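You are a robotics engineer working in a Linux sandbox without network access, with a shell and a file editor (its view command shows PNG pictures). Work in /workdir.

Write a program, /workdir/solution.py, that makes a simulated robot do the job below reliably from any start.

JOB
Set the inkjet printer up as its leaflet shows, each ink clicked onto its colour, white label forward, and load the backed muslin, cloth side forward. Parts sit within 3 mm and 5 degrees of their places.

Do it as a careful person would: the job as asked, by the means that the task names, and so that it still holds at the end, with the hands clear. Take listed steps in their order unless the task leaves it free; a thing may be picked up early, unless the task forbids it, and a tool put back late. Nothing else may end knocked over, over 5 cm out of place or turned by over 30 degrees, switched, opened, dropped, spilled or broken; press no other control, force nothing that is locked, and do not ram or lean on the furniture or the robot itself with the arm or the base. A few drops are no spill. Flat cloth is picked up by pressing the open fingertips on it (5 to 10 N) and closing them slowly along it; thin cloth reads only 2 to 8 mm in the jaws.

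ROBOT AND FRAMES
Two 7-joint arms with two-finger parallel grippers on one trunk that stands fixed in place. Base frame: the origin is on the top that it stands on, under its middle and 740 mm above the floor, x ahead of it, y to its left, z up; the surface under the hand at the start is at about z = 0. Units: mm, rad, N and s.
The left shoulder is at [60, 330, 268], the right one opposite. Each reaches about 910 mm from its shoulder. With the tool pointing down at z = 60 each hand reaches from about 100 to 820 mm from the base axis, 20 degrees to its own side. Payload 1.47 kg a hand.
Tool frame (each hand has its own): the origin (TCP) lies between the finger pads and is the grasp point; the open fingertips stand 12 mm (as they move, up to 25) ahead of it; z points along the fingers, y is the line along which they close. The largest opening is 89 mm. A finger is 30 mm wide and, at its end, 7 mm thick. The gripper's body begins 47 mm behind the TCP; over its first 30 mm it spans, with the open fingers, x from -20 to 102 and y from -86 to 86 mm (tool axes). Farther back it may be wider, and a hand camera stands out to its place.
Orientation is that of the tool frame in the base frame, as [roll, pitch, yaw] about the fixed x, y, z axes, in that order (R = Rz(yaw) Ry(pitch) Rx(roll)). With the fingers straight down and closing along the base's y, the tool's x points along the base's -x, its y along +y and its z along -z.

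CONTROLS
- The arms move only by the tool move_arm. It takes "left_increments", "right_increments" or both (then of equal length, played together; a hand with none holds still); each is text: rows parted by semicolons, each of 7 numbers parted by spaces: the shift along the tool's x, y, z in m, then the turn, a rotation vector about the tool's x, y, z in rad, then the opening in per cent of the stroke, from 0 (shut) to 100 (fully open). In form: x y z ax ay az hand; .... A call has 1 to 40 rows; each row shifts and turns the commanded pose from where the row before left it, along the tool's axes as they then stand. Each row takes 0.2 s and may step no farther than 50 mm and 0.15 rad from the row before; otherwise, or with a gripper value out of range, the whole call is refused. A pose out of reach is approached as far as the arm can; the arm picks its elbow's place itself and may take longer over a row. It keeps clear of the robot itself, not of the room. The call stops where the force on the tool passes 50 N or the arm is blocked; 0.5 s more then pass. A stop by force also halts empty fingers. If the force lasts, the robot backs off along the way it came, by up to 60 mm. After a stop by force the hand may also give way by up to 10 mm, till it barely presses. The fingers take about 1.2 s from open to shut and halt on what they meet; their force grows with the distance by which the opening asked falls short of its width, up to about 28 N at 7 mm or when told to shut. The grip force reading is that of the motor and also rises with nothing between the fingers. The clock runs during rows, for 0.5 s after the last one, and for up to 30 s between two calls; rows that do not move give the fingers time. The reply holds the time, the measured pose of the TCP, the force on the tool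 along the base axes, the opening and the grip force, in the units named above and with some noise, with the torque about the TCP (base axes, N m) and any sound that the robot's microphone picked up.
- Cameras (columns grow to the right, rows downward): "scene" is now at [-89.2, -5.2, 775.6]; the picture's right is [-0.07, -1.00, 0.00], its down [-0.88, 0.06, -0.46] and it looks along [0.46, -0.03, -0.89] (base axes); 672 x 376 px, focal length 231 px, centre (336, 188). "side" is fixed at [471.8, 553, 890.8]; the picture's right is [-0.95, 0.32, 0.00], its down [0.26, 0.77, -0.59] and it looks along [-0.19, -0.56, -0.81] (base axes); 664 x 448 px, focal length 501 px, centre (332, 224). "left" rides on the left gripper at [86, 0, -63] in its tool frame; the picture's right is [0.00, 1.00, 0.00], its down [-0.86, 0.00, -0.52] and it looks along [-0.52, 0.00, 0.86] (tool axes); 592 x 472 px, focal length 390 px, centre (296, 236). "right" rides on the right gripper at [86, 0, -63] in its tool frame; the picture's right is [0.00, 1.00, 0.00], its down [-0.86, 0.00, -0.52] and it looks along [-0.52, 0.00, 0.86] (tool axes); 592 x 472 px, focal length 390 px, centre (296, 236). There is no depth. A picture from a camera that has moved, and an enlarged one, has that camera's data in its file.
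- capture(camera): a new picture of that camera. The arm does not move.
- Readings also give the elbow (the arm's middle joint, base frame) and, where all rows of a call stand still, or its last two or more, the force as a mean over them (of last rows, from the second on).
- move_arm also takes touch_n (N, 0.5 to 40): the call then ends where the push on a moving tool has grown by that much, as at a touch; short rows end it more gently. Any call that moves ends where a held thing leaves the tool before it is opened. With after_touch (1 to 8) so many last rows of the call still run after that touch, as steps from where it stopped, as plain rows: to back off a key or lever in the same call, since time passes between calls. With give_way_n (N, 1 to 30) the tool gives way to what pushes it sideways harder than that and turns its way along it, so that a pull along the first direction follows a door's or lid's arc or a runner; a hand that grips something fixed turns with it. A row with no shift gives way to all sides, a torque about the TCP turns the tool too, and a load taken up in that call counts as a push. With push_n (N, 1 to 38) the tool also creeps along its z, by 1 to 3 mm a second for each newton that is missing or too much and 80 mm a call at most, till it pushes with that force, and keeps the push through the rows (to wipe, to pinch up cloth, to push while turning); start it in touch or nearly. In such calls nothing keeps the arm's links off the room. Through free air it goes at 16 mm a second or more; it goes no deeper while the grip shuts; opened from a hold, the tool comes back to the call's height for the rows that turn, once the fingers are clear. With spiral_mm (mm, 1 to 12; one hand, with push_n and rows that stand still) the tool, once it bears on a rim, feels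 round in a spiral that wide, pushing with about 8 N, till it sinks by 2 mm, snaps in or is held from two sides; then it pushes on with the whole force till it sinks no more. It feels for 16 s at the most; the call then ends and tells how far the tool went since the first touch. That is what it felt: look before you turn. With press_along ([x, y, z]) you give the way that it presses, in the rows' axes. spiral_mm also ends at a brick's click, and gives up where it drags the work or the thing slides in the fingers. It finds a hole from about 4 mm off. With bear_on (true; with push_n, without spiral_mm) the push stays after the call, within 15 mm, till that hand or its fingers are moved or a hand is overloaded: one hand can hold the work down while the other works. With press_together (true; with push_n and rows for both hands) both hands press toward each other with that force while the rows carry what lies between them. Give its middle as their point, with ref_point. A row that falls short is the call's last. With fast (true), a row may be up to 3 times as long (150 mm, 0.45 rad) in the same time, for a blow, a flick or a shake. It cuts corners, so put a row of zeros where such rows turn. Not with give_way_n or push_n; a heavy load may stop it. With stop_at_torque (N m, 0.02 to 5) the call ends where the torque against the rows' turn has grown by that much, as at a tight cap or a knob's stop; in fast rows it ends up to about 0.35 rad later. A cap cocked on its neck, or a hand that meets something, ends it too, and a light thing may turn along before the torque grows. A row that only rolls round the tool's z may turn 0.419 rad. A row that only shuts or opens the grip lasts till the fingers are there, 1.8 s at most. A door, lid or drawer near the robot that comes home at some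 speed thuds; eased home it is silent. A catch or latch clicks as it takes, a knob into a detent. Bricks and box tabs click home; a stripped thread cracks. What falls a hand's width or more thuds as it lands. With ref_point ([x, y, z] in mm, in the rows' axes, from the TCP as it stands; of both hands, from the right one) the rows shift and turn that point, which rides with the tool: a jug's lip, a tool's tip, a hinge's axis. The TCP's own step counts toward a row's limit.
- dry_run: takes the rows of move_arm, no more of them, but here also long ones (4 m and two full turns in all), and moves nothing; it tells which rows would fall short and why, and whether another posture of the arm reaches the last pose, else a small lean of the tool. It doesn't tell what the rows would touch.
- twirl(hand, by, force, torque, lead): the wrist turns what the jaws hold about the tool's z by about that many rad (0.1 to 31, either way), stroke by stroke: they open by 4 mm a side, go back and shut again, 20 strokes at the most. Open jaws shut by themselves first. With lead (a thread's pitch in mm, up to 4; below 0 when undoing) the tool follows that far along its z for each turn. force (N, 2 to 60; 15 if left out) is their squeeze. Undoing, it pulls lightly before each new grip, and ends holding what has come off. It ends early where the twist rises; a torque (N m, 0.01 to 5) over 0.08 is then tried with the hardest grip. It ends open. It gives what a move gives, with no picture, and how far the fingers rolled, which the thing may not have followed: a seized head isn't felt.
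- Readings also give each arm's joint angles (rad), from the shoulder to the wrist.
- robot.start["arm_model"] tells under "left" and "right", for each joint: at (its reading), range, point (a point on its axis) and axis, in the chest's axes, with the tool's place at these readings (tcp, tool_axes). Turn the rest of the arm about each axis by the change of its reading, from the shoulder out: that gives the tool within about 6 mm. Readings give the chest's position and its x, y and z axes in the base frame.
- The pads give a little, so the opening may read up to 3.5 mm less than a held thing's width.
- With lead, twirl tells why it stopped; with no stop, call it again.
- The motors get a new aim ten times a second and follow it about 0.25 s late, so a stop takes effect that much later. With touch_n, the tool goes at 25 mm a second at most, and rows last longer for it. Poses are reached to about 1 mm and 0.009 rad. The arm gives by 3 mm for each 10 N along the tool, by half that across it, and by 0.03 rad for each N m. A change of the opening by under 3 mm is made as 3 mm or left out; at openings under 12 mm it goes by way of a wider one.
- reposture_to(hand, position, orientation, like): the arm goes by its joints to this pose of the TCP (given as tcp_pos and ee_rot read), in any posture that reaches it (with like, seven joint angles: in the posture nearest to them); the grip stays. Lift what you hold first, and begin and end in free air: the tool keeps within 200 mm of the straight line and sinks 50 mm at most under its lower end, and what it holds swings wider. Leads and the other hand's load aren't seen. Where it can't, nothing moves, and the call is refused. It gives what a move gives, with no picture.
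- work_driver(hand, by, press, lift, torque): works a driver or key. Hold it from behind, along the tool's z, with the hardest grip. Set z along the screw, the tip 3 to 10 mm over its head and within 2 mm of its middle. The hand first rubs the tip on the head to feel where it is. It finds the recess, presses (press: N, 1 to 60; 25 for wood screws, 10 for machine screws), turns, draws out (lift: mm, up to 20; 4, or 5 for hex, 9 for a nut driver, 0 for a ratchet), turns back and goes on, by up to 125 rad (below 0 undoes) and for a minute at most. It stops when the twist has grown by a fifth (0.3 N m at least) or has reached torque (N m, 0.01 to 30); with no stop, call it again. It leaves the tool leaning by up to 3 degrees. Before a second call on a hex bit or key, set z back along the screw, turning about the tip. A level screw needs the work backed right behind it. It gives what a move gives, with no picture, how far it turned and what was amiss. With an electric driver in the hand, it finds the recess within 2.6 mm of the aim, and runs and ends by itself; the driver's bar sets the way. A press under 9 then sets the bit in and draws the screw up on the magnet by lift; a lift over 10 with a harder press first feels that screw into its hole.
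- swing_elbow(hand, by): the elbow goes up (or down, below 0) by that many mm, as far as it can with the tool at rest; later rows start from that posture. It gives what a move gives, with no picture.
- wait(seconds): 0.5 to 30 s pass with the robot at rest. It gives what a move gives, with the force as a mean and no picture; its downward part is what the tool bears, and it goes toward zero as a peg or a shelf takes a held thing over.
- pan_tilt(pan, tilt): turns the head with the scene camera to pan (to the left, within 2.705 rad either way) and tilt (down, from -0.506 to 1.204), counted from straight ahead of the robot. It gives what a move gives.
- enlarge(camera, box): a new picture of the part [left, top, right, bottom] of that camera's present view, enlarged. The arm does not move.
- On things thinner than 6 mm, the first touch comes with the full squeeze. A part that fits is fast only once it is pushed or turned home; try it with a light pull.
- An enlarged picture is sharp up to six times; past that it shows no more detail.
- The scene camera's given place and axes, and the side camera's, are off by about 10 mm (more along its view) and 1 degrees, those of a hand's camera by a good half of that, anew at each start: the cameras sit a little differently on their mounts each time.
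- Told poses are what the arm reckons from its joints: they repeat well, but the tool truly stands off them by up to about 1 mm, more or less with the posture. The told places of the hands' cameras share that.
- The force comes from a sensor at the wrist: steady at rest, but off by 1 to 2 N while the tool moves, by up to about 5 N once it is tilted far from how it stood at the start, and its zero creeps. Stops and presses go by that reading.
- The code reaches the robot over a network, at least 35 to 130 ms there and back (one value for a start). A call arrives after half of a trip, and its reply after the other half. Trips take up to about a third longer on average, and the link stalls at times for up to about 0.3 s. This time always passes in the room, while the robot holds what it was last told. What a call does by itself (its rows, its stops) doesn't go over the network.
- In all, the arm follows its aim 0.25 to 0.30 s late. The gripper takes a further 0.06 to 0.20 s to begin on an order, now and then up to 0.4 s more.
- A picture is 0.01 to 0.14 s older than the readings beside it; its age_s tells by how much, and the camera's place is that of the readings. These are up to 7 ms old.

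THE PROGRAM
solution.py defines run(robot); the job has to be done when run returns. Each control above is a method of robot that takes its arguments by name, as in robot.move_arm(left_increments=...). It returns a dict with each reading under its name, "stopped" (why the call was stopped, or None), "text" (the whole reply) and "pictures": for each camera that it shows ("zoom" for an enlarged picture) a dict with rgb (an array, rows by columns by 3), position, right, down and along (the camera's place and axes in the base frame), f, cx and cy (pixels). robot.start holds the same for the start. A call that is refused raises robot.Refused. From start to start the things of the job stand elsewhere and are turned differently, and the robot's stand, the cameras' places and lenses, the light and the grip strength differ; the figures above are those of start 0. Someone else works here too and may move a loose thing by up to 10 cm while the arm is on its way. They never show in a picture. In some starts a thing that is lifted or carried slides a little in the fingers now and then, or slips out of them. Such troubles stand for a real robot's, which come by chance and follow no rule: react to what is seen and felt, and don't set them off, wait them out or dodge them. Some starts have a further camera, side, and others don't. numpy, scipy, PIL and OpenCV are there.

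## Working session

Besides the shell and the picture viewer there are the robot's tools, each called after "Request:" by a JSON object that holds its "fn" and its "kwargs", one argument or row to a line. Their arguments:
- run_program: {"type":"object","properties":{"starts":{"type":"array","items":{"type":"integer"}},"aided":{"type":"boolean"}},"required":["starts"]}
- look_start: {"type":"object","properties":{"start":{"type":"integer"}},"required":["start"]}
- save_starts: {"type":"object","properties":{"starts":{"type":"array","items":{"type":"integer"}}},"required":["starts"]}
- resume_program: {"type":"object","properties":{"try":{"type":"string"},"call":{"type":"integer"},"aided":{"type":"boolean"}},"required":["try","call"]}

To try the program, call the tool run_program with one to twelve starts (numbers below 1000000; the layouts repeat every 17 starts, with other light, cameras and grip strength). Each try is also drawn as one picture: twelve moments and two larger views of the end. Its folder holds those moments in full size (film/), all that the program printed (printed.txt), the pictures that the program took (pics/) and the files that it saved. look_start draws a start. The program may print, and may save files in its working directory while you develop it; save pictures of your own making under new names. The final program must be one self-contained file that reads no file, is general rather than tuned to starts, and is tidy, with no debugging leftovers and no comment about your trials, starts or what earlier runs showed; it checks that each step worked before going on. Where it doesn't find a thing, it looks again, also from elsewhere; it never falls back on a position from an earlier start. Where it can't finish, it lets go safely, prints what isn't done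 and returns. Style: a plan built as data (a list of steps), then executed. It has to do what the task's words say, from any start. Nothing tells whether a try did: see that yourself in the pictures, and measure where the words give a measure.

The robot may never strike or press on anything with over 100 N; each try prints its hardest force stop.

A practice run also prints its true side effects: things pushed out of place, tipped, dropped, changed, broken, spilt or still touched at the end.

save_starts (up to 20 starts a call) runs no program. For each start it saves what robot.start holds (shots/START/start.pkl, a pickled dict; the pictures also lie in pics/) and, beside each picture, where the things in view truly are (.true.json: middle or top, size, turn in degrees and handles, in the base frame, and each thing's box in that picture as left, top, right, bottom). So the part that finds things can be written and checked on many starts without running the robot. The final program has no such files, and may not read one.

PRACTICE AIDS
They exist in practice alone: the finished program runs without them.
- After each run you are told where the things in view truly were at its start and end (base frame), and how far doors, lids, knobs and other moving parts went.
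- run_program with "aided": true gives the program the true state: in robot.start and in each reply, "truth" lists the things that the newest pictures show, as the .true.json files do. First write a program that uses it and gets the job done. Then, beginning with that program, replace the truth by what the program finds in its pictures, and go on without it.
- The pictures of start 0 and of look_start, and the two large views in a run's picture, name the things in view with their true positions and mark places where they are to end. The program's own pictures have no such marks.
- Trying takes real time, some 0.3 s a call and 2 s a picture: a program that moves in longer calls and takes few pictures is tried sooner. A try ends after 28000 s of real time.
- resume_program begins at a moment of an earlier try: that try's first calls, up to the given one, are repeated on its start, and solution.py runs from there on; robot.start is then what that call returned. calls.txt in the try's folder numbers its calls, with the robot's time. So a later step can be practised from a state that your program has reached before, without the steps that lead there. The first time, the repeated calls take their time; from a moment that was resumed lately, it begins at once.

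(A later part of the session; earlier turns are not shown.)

View /workdir/runs/027_start31/film.png

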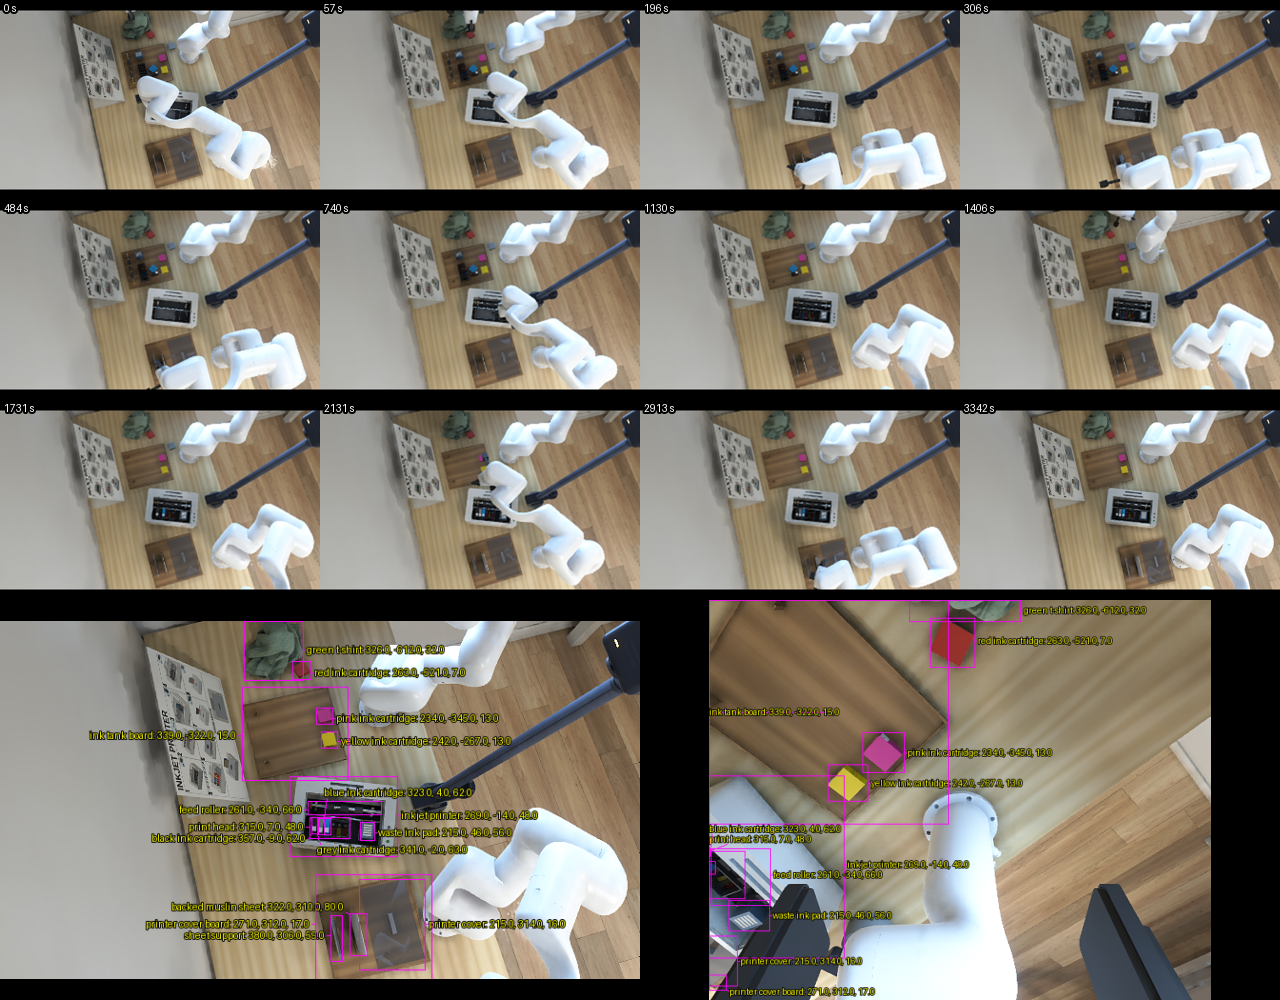

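```bash
cd /workdir && ls && wc -l src/* dev/* && cat src/p1_geometry* src/p2_arm*
```

```text
dev
pics
runs
shots
solution.py
src
start0
view
    135 src/p1_geometry.py
    131 src/p2_arm.py
    202 src/p3_shapes.py
    261 src/p4_vision.py
    205 src/p5_scene.py
    288 src/p6_hand.py
    202 src/p7_looking.py
    467 src/p8_job.py
      0 dev/__pycache__
      1 dev/both.sh
      6 dev/build.py
     44 dev/cal.pkl
    191 dev/col.pkl
     63 dev/collect.py
     83 dev/debug.py
      6 dev/ed.py
     20 dev/holds.py
     13 dev/lay.py
      2 dev/lg.sh
     29 dev/lib.py
      1 dev/m1.pkl
     13 dev/m1.py
      0 dev/m2.pkl
     19 dev/m2.py
      0 dev/m3.pkl
     26 dev/m3.py
     11 dev/m4.py
     11 dev/m5.py
     11 dev/mos.py
      5 dev/o.py
     16 dev/off.py
      1 dev/opts.txt
      1 dev/plan.sh
      1 dev/resume.txt
      2 dev/stub.py
      2 dev/sum.sh
      9 dev/t1.py
     15 dev/t10.py
      7 dev/t11.py
     11 dev/t12.py
     41 dev/t2.py
     13 dev/t3.py
     21 dev/t4.py
     11 dev/t5.py
     13 dev/t6.py
     10 dev/t7.py
     13 dev/t8.py
     30 dev/t9.py
     14 dev/t_arm.py
     22 dev/t_det.py
     40 dev/t_dim.py
     36 dev/t_plan.py
     12 dev/t_pr.py
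     12 dev/t_pr2.py
     22 dev/t_sc.py
      7 dev/t_sh.py
    102 dev/tools.py
     42 dev/x0.py
     81 dev/x1.py
   3053 totalwc: dev/__pycache__: Is a directory
```

```bash
cd /workdir && cat src/p3_shapes*
```

```text
# ---------------------------------------------------------------- shapes

def frame_lines(x0, x1, y0, y1, z, inset=0.0):
    """The four sides of a level rectangle, each stopping short of the corners by the inset."""
    return [((x0 + inset, y, z), (x1 - inset, y, z)) for y in (y0, y1)] + \
           [((x, y0 + inset, z), (x, y1 - inset, z)) for x in (x0, x1)]


def box_lines(x0, x1, y0, y1, z0, z1):
    return frame_lines(x0, x1, y0, y1, z0) + frame_lines(x0, x1, y0, y1, z1) + \
        [((x, y, z0), (x, y, z1)) for x in (x0, x1) for y in (y0, y1)]


def walls(inner, outer, z0, z1):
    """The four boxes between two level rectangles, each given as (x0, x1, y0, y1)."""
    return [(outer[0], inner[0], *outer[2:], z0, z1), (inner[1], outer[1], *outer[2:], z0, z1),
            (*outer[:2], outer[2], inner[2], z0, z1), (*outer[:2], inner[3], outer[3], z0, z1)]


def centred(x, y, half_x, half_y):
    return x - half_x, x + half_x, y - half_y, y + half_y


def patch(x0, x1, y0, y1, z0, z1):
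    """Sample points spread over a flat piece of surface."""
    axes = [np.linspace(a, b, 1 if a == b else 4) for a, b in ((x0, x1), (y0, y1), (z0, z1))]
    return np.array(list(itertools.product(*axes)))


@dataclass(eq=False)
class Grip:
    """The tool's pose in a thing's axes, and how wide the thing is there."""
    pose: np.ndarray
    width: float

    def opening(self, margin):
        return max(self.width + margin, 14)


def pinch(tip, across, width, leans=(0,)):
    """The grips with the fingertips at a point, closing along an axis and leaning about it."""
    frame = shift(*tip) @ {'x': turn('z', 90), 'y': np.eye(4), 'z': turn('x', 90)}[across]
    return [Grip(frame @ turn('y', 180 + lean) @ turn('z', flip) @ shift(z=-tip_reach(width)), width)
            for lean in leans for flip in (0, 180)]


def box_grips(halves, axes):
    """Grips on a box from all round, with the fingertips stopping short of its far sides."""
    grips = []
    for across, lean in itertools.product(axes, range(0, 360, 15)):
        side, _, ahead = pinch((0, 0, 0), across, 0, [lean])[0].pose[:3, :3].T.round(6)
        tip = np.sign(ahead) * np.minimum(8 * np.abs(ahead), np.array(halves) - 2.5 - 15 * np.abs(side))
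        grips += pinch(tip, across, 2 * halves['xyz'.index(across)], [lean])
    return grips


@dataclass(eq=False)
class Shape:
    """A kind of thing, in its own axes.

    spans are the boxes that it fills, and lines and rods the edges that a camera sees of it. It can lie
    in any of the rests. Its outline is alike in all the ways; each of the marks tells those apart by two
    patches and the colour weights in which the first exceeds the second. It is put in its place with one
    of the seating grips, and may be stood on any of its sides with those or the other grips. Edges are
    sampled at the spacing, and none counts for more than say samples.
    """
    spans: list
    lines: list
    rods: list = ()
    rests: list = (np.eye(4),)
    ways: list = (np.eye(4),)
    marks: list = ()
    seating_grips: list = ()
    other_grips: list = ()
    sides: list = (np.eye(4),)
    leans: list = ()
    period: int = 180
    spacing: float = 3.0
    say: int = 1000
    outline_depth: float = 13.0
    on_tray: tuple = ()
    mistakes: list = (np.eye(4),)

    def __post_init__(self):
        self.solid, self.grips = Boxes.spanning(*self.spans), [*self.seating_grips, *self.other_grips]
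        self.corners = np.array([corner for span in self.spans
                                 for corner in itertools.product(span[0:2], span[2:4], span[4:6])], float)
        self.radius = np.linalg.norm(self.corners, axis=1).max()

    def height(self, pose):
        """How far above its lowest point the thing's origin is."""
        return -(self.corners @ pose[2, :3]).min()

    def edges(self, eye):
        """Points along the edges as seen from the eye, their directions and the line that each lies on."""
        lines = list(self.lines)
        facing = unit(eye * [0, 1, 1])
        across = np.cross([1, 0, 0], facing)
        for x0, x1, radius, ends in self.rods:
            lines += [((x0, 0, 0) + s * radius * across, (x1, 0, 0) + s * radius * across) for s in (-1, 1)]
            arc = radius * np.array([math.cos(a) * facing + math.sin(a) * across for a in (-0.9, -0.3, 0.3, 0.9)])
            lines += [((x, 0, 0) + a, (x, 0, 0) + b) for x in ends for a, b in zip(arc, arc[1:])]
        begin, end = np.array(lines, float).transpose(1, 0, 2)
        counts = np.maximum(1, np.round(np.linalg.norm(end - begin, axis=1) / self.spacing)).astype(int)
        owner = np.repeat(np.arange(len(lines)), counts)
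        share = np.concatenate([(np.arange(n) + 1) / (n + 1) for n in counts])[:, None]
        return begin[owner] + share * (end - begin)[owner], unit(end - begin)[owner], owner


EITHER_END = (np.eye(4), turn('z', 180))
ALL_SIDES = [turn('y', angle) for angle in (0, 90, -90, 180)] + [turn('x', 90), turn('x', -90)]
BRIGHTER, WARMER, GREENER = np.array([1, 1, 1]) / 3, np.array([1, 0, -1]), np.array([-1, 2, -1])
SLOTS = (-45, -27, -9, 9, 27, 45)
CAVITY, RECESS = (-109.7, 109.7, -81.8, 47.6), (-114, 114, -86, 52)
CARRIAGE, SOCKET = centred(-35, -36, 59.2, 28.3), centred(72, -36, 21.7, 26.7)
SHEET_SLOT, SUPPORT_SLOT = centred(0, 64, 56.4, 4.1), centred(0, 84, 47.7, 4.4)
BEARING = ((15.2, 2.3, 74), (22, 5, 62), (28.8, 2.3, 74))
TRAY_FLOOR = 6

PRINTER = Shape(
    spans=walls(RECESS, (-145, 145, -97.5, 55), 0, 95) + walls(CAVITY, RECESS, 0, 91) + [(*CAVITY, 0, 34)]
    + walls(SHEET_SLOT, (-145, 145, 54, 75), 0, 95) + [(*SHEET_SLOT, 0, 50)]
    + walls(SUPPORT_SLOT, (-145, 145, 74, 97.5), 0, 95) + [(*SUPPORT_SLOT, 0, 68)]
    + walls(centred(-35, -36, 56, 25), CARRIAGE, 34, 49) + walls(centred(72, -36, 18.5, 23.5), SOCKET, 34, 54)
    + [(*centred(x, y, 3.1, half), 34, top) for x in (-82, 82) for y, half, top in BEARING] + [(-110, 110, -6, 0, 42, 48)],
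    lines=frame_lines(-145, 145, -97.5, 97.5, 95, 18) + frame_lines(*RECESS, 95) + frame_lines(*CAVITY, 91)
    + frame_lines(*SHEET_SLOT, 95) + frame_lines(*SUPPORT_SLOT, 95)
    + frame_lines(*CARRIAGE, 49) + frame_lines(*SOCKET, 54),
    period=360, spacing=6)

TRAY = Shape(
    spans=[(-125, 125, -140, 140, 0, TRAY_FLOOR)] + walls((-121, 121, -136, 136), (-125, 125, -140, 140), 0, 8.5),
    lines=frame_lines(-125.3, 125.3, -140.3, 140.3, 8.5) + frame_lines(-125.3, 125.3, -140.3, 140.3, 0)
    + frame_lines(-120.7, 120.7, -135.7, 135.7, 8.5),
    spacing=12, outline_depth=3, mistakes=[shift(x, y) for x in (0, -5, 5) for y in (0, -5, 5)])

ROLLER = Shape(
    spans=[(-106, 106, -2.8, 2.8, -2.8, 2.8), (-102, -94, -8, 8, -8, 8)]
    + [(x - 12, x + 12, -6.3, 6.3, -6.3, 6.3) for x in (-42, 0, 42)],
    lines=[],
    rods=[(x - 12, x + 12, 9, (x - 12, x + 12)) for x in (-42, 0, 42)]
    + [(-92, -56, 4, ()), (-28, -14, 4, ()), (14, 28, 4, ()), (56, 106, 4, (106,)), (-102, -94, 11.5, (-102, -94))],
    ways=EITHER_END, marks=[(patch(-100, -96, -3, 3, 9, 9), patch(96, 100, -1, 1, 3, 3), WARMER)],
    seating_grips=pinch((0, 0, -6.5), 'y', 17.6),
    other_grips=[grip for x in (-42, 0, 42) for grip in pinch((x, 0, -1.5), 'y', 17.6, (-20, 20))],
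    period=360, outline_depth=16, on_tray=(0, 105, 22),
    mistakes=[shift(x) @ end for x in (0, -42, 42) for end in EITHER_END])

PAD = Shape(
    spans=[(-18, 18, -23, 23, -22, 22)],
    lines=box_lines(-17.85, 17.85, -22.85, 22.85, -22, 21.9)
    + [((-12, y + side, 22.2), (12, y + side, 22.2)) for y in range(-14, 15, 7) for side in (-2.05, 2.05)],
    rests=[np.eye(4), turn('y', 90)],
    ways=[turn('x', angle) for angle in range(0, 360, 90)],
    marks=[(patch(-9, 9, -14, 7, 22.3, 22.3), patch(-9, 9, -10.5, 10.5, 22.3, 22.3), BRIGHTER)],
    seating_grips=pinch((0, 0, 4), 'x', 36) + pinch((0, 0, 4), 'y', 46) + pinch((0, 0, 7), 'x', 36, (-15, 15)),
    other_grips=box_grips((18, 23, 22), 'xyz'), sides=ALL_SIDES)

HEAD = Shape(
    spans=walls((-53.5, 53.5, -22.5, 22.5), (-55.5, 55.5, -24.5, 24.5), -11, 10.5)
    + [(-55.5, 55.5, -24.5, 24.5, -11, -6)] + [(x + 7.5, x + 10.5, -22, 22, -11, 6.6) for x in SLOTS[:-1]],
    lines=box_lines(-55.5, 55.5, -24.5, 24.5, -11, 10.5)
    + [((x + side, -20, 6.6), (x + side, 20, 6.6)) for x in SLOTS[:-1] for side in (7.5, 10.5)],
    ways=EITHER_END,
    marks=[(patch(x - 3, x + 3, -14, 0, -5.5, -5.5), patch(-x - 3, -x + 3, -14, 0, -5.5, -5.5), WARMER) for x in SLOTS[3:]],
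    seating_grips=[grip for x in (0, -18, 18) for grip in pinch((x, 0, 2.8), 'y', 49)],
    other_grips=box_grips((55.5, 24.5, 10.5), 'yz'), sides=ALL_SIDES,
    mistakes=[shift(x) for x in (0, -18, 18)])

LABEL, BESIDE_LABEL = patch(-3.5, 3.5, -14, -8.5, 20.3, 20.3), patch(-3.5, 3.5, -3, 3, 20.3, 20.3)
CARTRIDGE = Shape(
    spans=[(-7, 7, -21, 21, -20, 20)],
    lines=box_lines(-7, 7, -21, 21, -20, 20),
    rests=[np.eye(4), turn('y', 90)],
    ways=[turn('x', angle) @ end for angle in range(0, 360, 90) for end in EITHER_END],
    marks=[(LABEL, BESIDE_LABEL, BRIGHTER)],
    seating_grips=pinch((0, 0, 12), 'x', 14),
    other_grips=box_grips((7, 21, 20), 'xyz'), sides=ALL_SIDES)
LABELLED_CARTRIDGE = replace(CARTRIDGE, lines=frame_lines(-5.5, 5.5, -19, -5.9, 20.3) + [
    (begin, end) for begin, end in box_lines(-7, 7, -20.87, 20.87, -19.87, 19.87) if end[1] > 0 or begin[2] < 0])

COVER = Shape(
    spans=[(-113.7, 113.7, -68.6, 68.6, -9.5, -6.5), (-28, 28, -7, 7, -7, 9.5)],
    lines=frame_lines(-113.7, 113.7, -68.6, 68.6, -7) + frame_lines(-28, 28, -6, 6, 8.5, 3),
    seating_grips=pinch((0, 0, -3.5), 'y', 14) + pinch((0, 0, -1), 'y', 14, (-12, 12)) + pinch((0, 0, 1), 'y', 14, (-20, 20)),
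    spacing=5, on_tray=(0, -58, 15.5), mistakes=[shift(x, y) for x in (0, -6, 6) for y in (0, -6, 6)])

SUPPORT = Shape(
    spans=[(-60, 60, -1.8, 1.8, -22.5, 52.5), (-45, 45, -1.8, 1.8, -52.5, -22.5)],
    lines=[((s * x0, y, z0), (s * x1, y, z1)) for y in (-1.8, 1.8) for s in (-1, 1) for x0, z0, x1, z1 in (
        (0, 52.5, 46, 52.5), (60, -22, 60, 38))],
    rests=(), sides=(), seating_grips=pinch((0, 0, 34), 'y', 3.6) + pinch((42, 0, 36), 'y', 3.6, (30, 45)) + pinch((-42, 0, 36), 'y', 3.6, (-30, -45)),
    spacing=4, on_tray=(0, 105, 58.5))

SHEET = Shape(
    spans=[(-52.5, 52.5, -0.65, 0.65, -74, 74)],
    lines=[((-52.5, 0, 74), (52.5, 0, 74))] + [((x, 0, -44), (x, 0, 74)) for x in (-52.5, 52.5)],
    ways=EITHER_END, marks=[(patch(-40, 40, -1, -1, 45, 66), patch(-40, 40, 1, 1, 45, 66), 5 * GREENER)],
    leans=[shift(z=-74) @ turn('x', angle) @ shift(z=74) for angle in (0, -2, 2, -4, 4)], rests=(), sides=(), seating_grips=pinch((0, 0, 57), 'y', 1.3),
    spacing=5, on_tray=(0, 55, 80))
```

```bash
cd /workdir && cat src/p1_geometry.py src/p2_arm.py
```

```text
"""Set up the inkjet printer as its leaflet shows, and load the backed muslin.

Every thing is known by its shape alone. The hand cameras find the shapes, a planner picks grasps
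and resting places that fit between them, and each step of PLAN is checked by touch and by sight.
Lengths are in mm; a pose is a 4 x 4 matrix in the base frame unless its name says otherwise.
"""
import contextlib
import itertools
import math
from dataclasses import dataclass, field, replace

import cv2
import numpy as np
from scipy.optimize import linear_sum_assignment
from scipy.spatial.transform import Rotation


class Trouble(Exception):
    """A move or a step did not go as planned."""


# ---------------------------------------------------------------- geometry

def shift(x=0.0, y=0.0, z=0.0):
    result = np.eye(4)
    result[:3, 3] = x, y, z
    return result


def twist(motion):
    """The pose given by a shift and a rotation vector."""
    result = shift(*motion[:3])
    result[:3, :3] = cv2.Rodrigues(np.array(motion[3:], float))[0]
    return result


def untwist(pose):
    return np.r_[pose[:3, 3], Rotation.from_matrix(pose[:3, :3]).as_rotvec()]


def turn(axis, degrees):
    return twist(np.eye(6)[3 + 'xyz'.index(axis)] * math.radians(degrees))


def inverse(pose):
    return np.linalg.inv(pose)


def carry(pose, points):
    return np.asarray(points, float) @ pose[:3, :3].T + pose[:3, 3]


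def apart(first, second):
    """The distance and the angle in degrees between two poses."""
    motion = untwist(inverse(first) @ second)
    return np.linalg.norm(motion[:3]), math.degrees(np.linalg.norm(motion[3:]))


def unit(vectors):
    return vectors / np.maximum(np.linalg.norm(vectors, axis=-1, keepdims=True), 1e-9)


def dot(first, second):
    return (first * second).sum(-1)


class Boxes:
    """A set of boxes, given by their frames and half sizes. Frames may have leading batch axes."""

    def __init__(self, frames, halves):
        self.frames, self.halves = frames, halves

    @classmethod
    def spanning(cls, *spans):
        """Boxes along the axes, each given as (x0, x1, y0, y1, z0, z1)."""
        spans = np.array(spans, float).reshape(-1, 3, 2)
        frames = np.tile(np.eye(4), (len(spans), 1, 1))
        frames[:, :3, 3] = spans.mean(2)
        return cls(frames, np.abs(spans[..., 1] - spans[..., 0]) / 2)

    def __add__(self, other):
        return Boxes(np.concatenate([self.frames, other.frames], -3), np.r_[self.halves, other.halves])

    def at(self, poses):
        return Boxes(poses[..., None, :, :] @ self.frames, self.halves)

    def grown(self, by):
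        return Boxes(self.frames, self.halves + by)

    def _bounds(self):
        frames = self.frames.reshape(-1, 4, 4)
        halves = np.broadcast_to(self.halves, self.frames.shape[:-2] + (3,)).reshape(-1, 3)
        return frames, halves, dot(np.abs(frames[:, :3, :3]), halves[:, None])

    def clearance(self, other, enough=40.0):
        """The least gap to the other boxes for each batch entry; below zero where they overlap."""
        (fa, ha, reach_a), (fb, hb, reach_b) = self._bounds(), other._bounds()
        close = np.ones((len(fa), len(fb)), bool)
        for k in range(3):
            close &= np.abs(fa[:, k, 3, None] - fb[:, k, 3]) < reach_a[:, k, None] + reach_b[:, k] + enough
        a, b = np.nonzero(close)
        ha, hb = ha[a], hb[b]
        relative = inverse(fa)[a] @ fb[b]
        r, t = relative[:, :3, :3], relative[:, :3, 3]
        size = np.abs(r)
        own_faces = np.abs(t) - ha - dot(size, hb[:, None])
        other_faces = np.abs((t[..., None] * r).sum(1)) - hb - (size * ha[..., None]).sum(1)
        i, j = [1, 2, 0], [2, 0, 1]
        crossed = (np.abs(t[:, j, None] * r[:, i] - t[:, i, None] * r[:, j])
                   - ha[:, i, None] * size[:, j] - ha[:, j, None] * size[:, i]
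                   - hb[:, None, i] * size[:, :, j] - hb[:, None, j] * size[:, :, i])
        crossed /= np.sqrt(np.maximum(1 - r ** 2, 0.01))
        crossed[size > 0.99] = -np.inf
        gaps = np.full(len(fa), enough, float)
        np.minimum.at(gaps, a, np.c_[own_faces, other_faces, crossed.reshape(-1, 9)].max(1))
        return gaps.reshape(self.frames.shape[:-2]).min(-1, initial=enough)

    def hide(self, points, eye):
        """Which of the points cannot be seen from the eye."""
        if not len(points):
            return np.zeros(0, bool)
        middle = points.mean(0)
        spread = np.linalg.norm(points - middle, axis=1).max()
        offsets, ray = self.frames[:, :3, 3] - middle, eye - middle
        nearest = np.clip(offsets @ ray / (ray @ ray), 0, 1)[:, None] * ray
        near = np.linalg.norm(offsets - nearest, axis=1) < spread + np.linalg.norm(self.halves, axis=1)
        frames, halves = self.frames[near], self.halves[near, None] - 0.25
        start = (points - frames[:, None, :3, 3]) @ frames[:, :3, :3]
        way = (eye - points) @ frames[:, :3, :3] + 1e-9
        first, second = (-halves - start) / way, (halves - start) / way
        enters, leaves = np.minimum(first, second).max(2), np.maximum(first, second).min(2)
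        return ((enters < leaves) & (leaves > 0) & (enters < 1)).any(0)


NOTHING = Boxes.spanning()


# ---------------------------------------------------------------- arms

HANDS = ('right', 'left')
FULL_GAP = 88.8
DOWN = turn('y', 180)


def tip_reach(gap):
    """How far the fingertips stand ahead of the tool's origin; they swing on 55 mm links."""
    return math.sqrt(55 ** 2 - (gap / 2 - 8.94) ** 2) - 30.04


def finger_boxes(gap):
    tip, half = tip_reach(gap), gap / 2
    return Boxes.spanning(*[span for s in (-1, 1) for span in (
        (-15, 15, s * half, s * (half + 7), tip - 40, tip),
        (-8, 8, s * (half + 7), s * (half + 13), tip - 40, tip - 10))])


def palm_boxes(gap):
    """The knuckles, the gripper's body and its camera."""
    tip, half = tip_reach(gap), gap / 2
    wide = max(55, min(half + 50, 86))
    knuckles = [(-10, 10, s * half, s * (half + out), tip - 55, tip - back) for s in (-1, 1) for out, back in ((17, 40), (28, 46))]
    return Boxes.spanning(*knuckles,
                          (-10, 10, -wide, wide, -75, tip - 55), (-28, 28, -54, 54, -80, -47),
                          (-39, 39, -54, 54, -150, -80), (-59, -39, -19, 19, -126, -84), (30, 112, -24, 24, -100, -58))


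class Arm:
    """The kinematics of one arm, for many postures at once."""

    def __init__(self, start, hand):
        model, chest = start['arm_model'][hand], np.array(start['chest position'])
        self.known = np.array(model['at'])
        self.low, self.high = np.array(model['range']).T + [[0.04], [-0.04]]
        self.points, self.axes = np.array(model['point']) + chest, unit(np.array(model['axis']))
        self.tool = shift(*(chest + model['tcp']))
        self.tool[:3, :3] = Rotation.from_matrix(np.array(model['tool_axes']).T).as_matrix()
        self.crosses = np.cross(np.eye(3), self.axes[:, None])
        self.foot = self.points[0] * [1, 1, 0]
        self.column = Boxes.spanning((-63, 63, -40, 40, 0, 300), (-40, 40, -63, 63, 0, 300), (-53, 53, -53, 53, 0, 300)
                                     ).at(shift(*self.foot))
        self.shoulder = self.column + Boxes(self.column.frames @ shift(z=125), self.column.halves * [1, 1, 0] + [18, 18, 105])
        self.links = [self._link(*link) for link in ((1, 1, 2, 65), (3, 3, 4, 58), (5, 5, 6, 42))]

    def _link(self, joint, begin, end, radius):
        along = self.points[end] - self.points[begin]
        frame = shift(*(self.points[begin] + along / 2))
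        across = unit(np.cross(self.axes[joint], along))
        frame[:3, :3] = np.c_[across, np.cross(unit(along), across), unit(along)]
        return joint, frame, [radius, radius, np.linalg.norm(along) / 2 + 0.7 * radius]

    def chain(self, joints):
        """How each link is displaced from the model's posture."""
        angles = (joints - self.known)[..., None, None]
        spins = np.eye(3) + np.sin(angles) * self.crosses + (1 - np.cos(angles)) * (self.crosses @ self.crosses)
        links = np.tile(np.eye(4), (len(joints), 7, 1, 1))
        links[..., :3, :3] = spins
        links[..., :3, 3] = self.points - dot(spins, self.points[:, None])
        for k in range(1, 7):
            links[:, k] = links[:, k - 1] @ links[:, k]
        return links

    def tool_poses(self, joints):
        return self.chain(joints)[:, 6] @ self.tool

    def link_boxes(self, joints, first=0):
        chain, links = self.chain(joints), self.links[first:]
        return Boxes(np.stack([chain[:, joint] @ frame for joint, frame, _ in links], 1),
                     np.array([halves for _, _, halves in links]))

    def _guess(self, goals):
        place = goals[:, :3, 3] - 247 * goals[:, :3, 2] - self.foot
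        joints = np.tile([0, -0.4, 0, 2.3, 0, 1.25, 0], (len(goals), 1))
        joints[:, 0] = self.axes[0, 2] * np.arctan2(place[:, 1], place[:, 0])
        relative = self.tool_poses(joints)[:, :3, :3].transpose(0, 2, 1) @ goals[:, :3, :3]
        roll = np.arctan2(relative[:, 1, 0] - relative[:, 0, 1], relative[:, 0, 0] + relative[:, 1, 1])
        joints[:, 6] = roll * np.sign(self.axes[6] @ self.tool[:3, 2])
        return joints

    def _follow(self, goals, joints, roll='limited'):
        """The postures for the tool poses that lie next to the given ones, and which were reached.

        The last joint is limited to its range, may go round freely, or is held.
        """
        joints = np.array(joints, float)
        low, high = self.low.copy(), self.high.copy()
        if roll == 'free':
            low[6], high[6] = -9, 9
        errors, busy = np.zeros(len(goals)), np.arange(len(goals))
        for step in range(30):
            if not len(busy):
                break
            chain = self.chain(joints[busy])
            tool, goal = chain[:, 6] @ self.tool, goals[busy]
            axes = dot(chain[..., :3, :3], self.axes[:, None])
            pivots = dot(chain[..., :3, :3], self.points[:, None]) + chain[..., :3, 3]
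            jacobian = np.concatenate([np.cross(axes, tool[:, None, :3, 3] - pivots) / 300, axes], 2)
            jacobian[:, 6] *= roll != 'held'
            error = np.c_[(goal - tool)[:, :3, 3] / 300, np.cross(tool[:, :3, :3], goal[:, :3, :3], axis=1).sum(2) / 2]
            errors[busy] = np.abs(goal - tool)[:, :3].max(1).dot([1, 1, 1, 1 / 300])
            pull = joints[busy] * [0, 0, -0.5, 0, 0, 0, 0] * (step < 12 and roll != 'held')
            rest = error - (jacobian * pull[..., None]).sum(1)
            normal = jacobian.transpose(0, 2, 1) @ jacobian + 1e-3 * np.eye(6)
            change = pull + (jacobian @ np.linalg.solve(normal, rest[..., None]))[..., 0]
            largest = np.abs(change).max(1)
            joints[busy] = np.clip(joints[busy] + change / np.maximum(1, largest / 0.4)[:, None], low, high)
            busy = busy[largest > 3e-4]
        joints[:, 6] = (joints[:, 6] + math.pi) % (2 * math.pi) - math.pi
        return joints, errors < 4e-3

    def solve(self, goals, near=None):
        """Elbow-up postures for the tool poses, and which were reached. The elbow swings to spare the last joint."""
        if near is None:
            joints, reached = self._follow(goals, self._guess(goals), 'free')
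        else:
            joints, reached = self._follow(goals, near)
        limit = self.high[6] - 0.05
        over = np.abs(joints[:, 6]) > limit
        joints[:, 6] = np.clip(joints[:, 6], -limit, limit)
        joints[over], reached[over] = self._follow(goals[over], joints[over], 'held')
        return joints, reached

    def strain(self, joints):
        """How awkward the postures are: near a limit, twisted, or with the wrist stretched straight."""
        slack = np.minimum(joints - self.low, self.high - joints)
        return (4 * np.maximum(0, 0.3 - slack).sum(1) + 0.5 * np.abs(joints[:, 2]) + 0.2 * np.abs(joints[:, 4])
                + 3 * np.maximum(0, 0.5 - joints[:, 5]) + 2 * np.maximum(0, 0.6 - joints[:, 3]))
```

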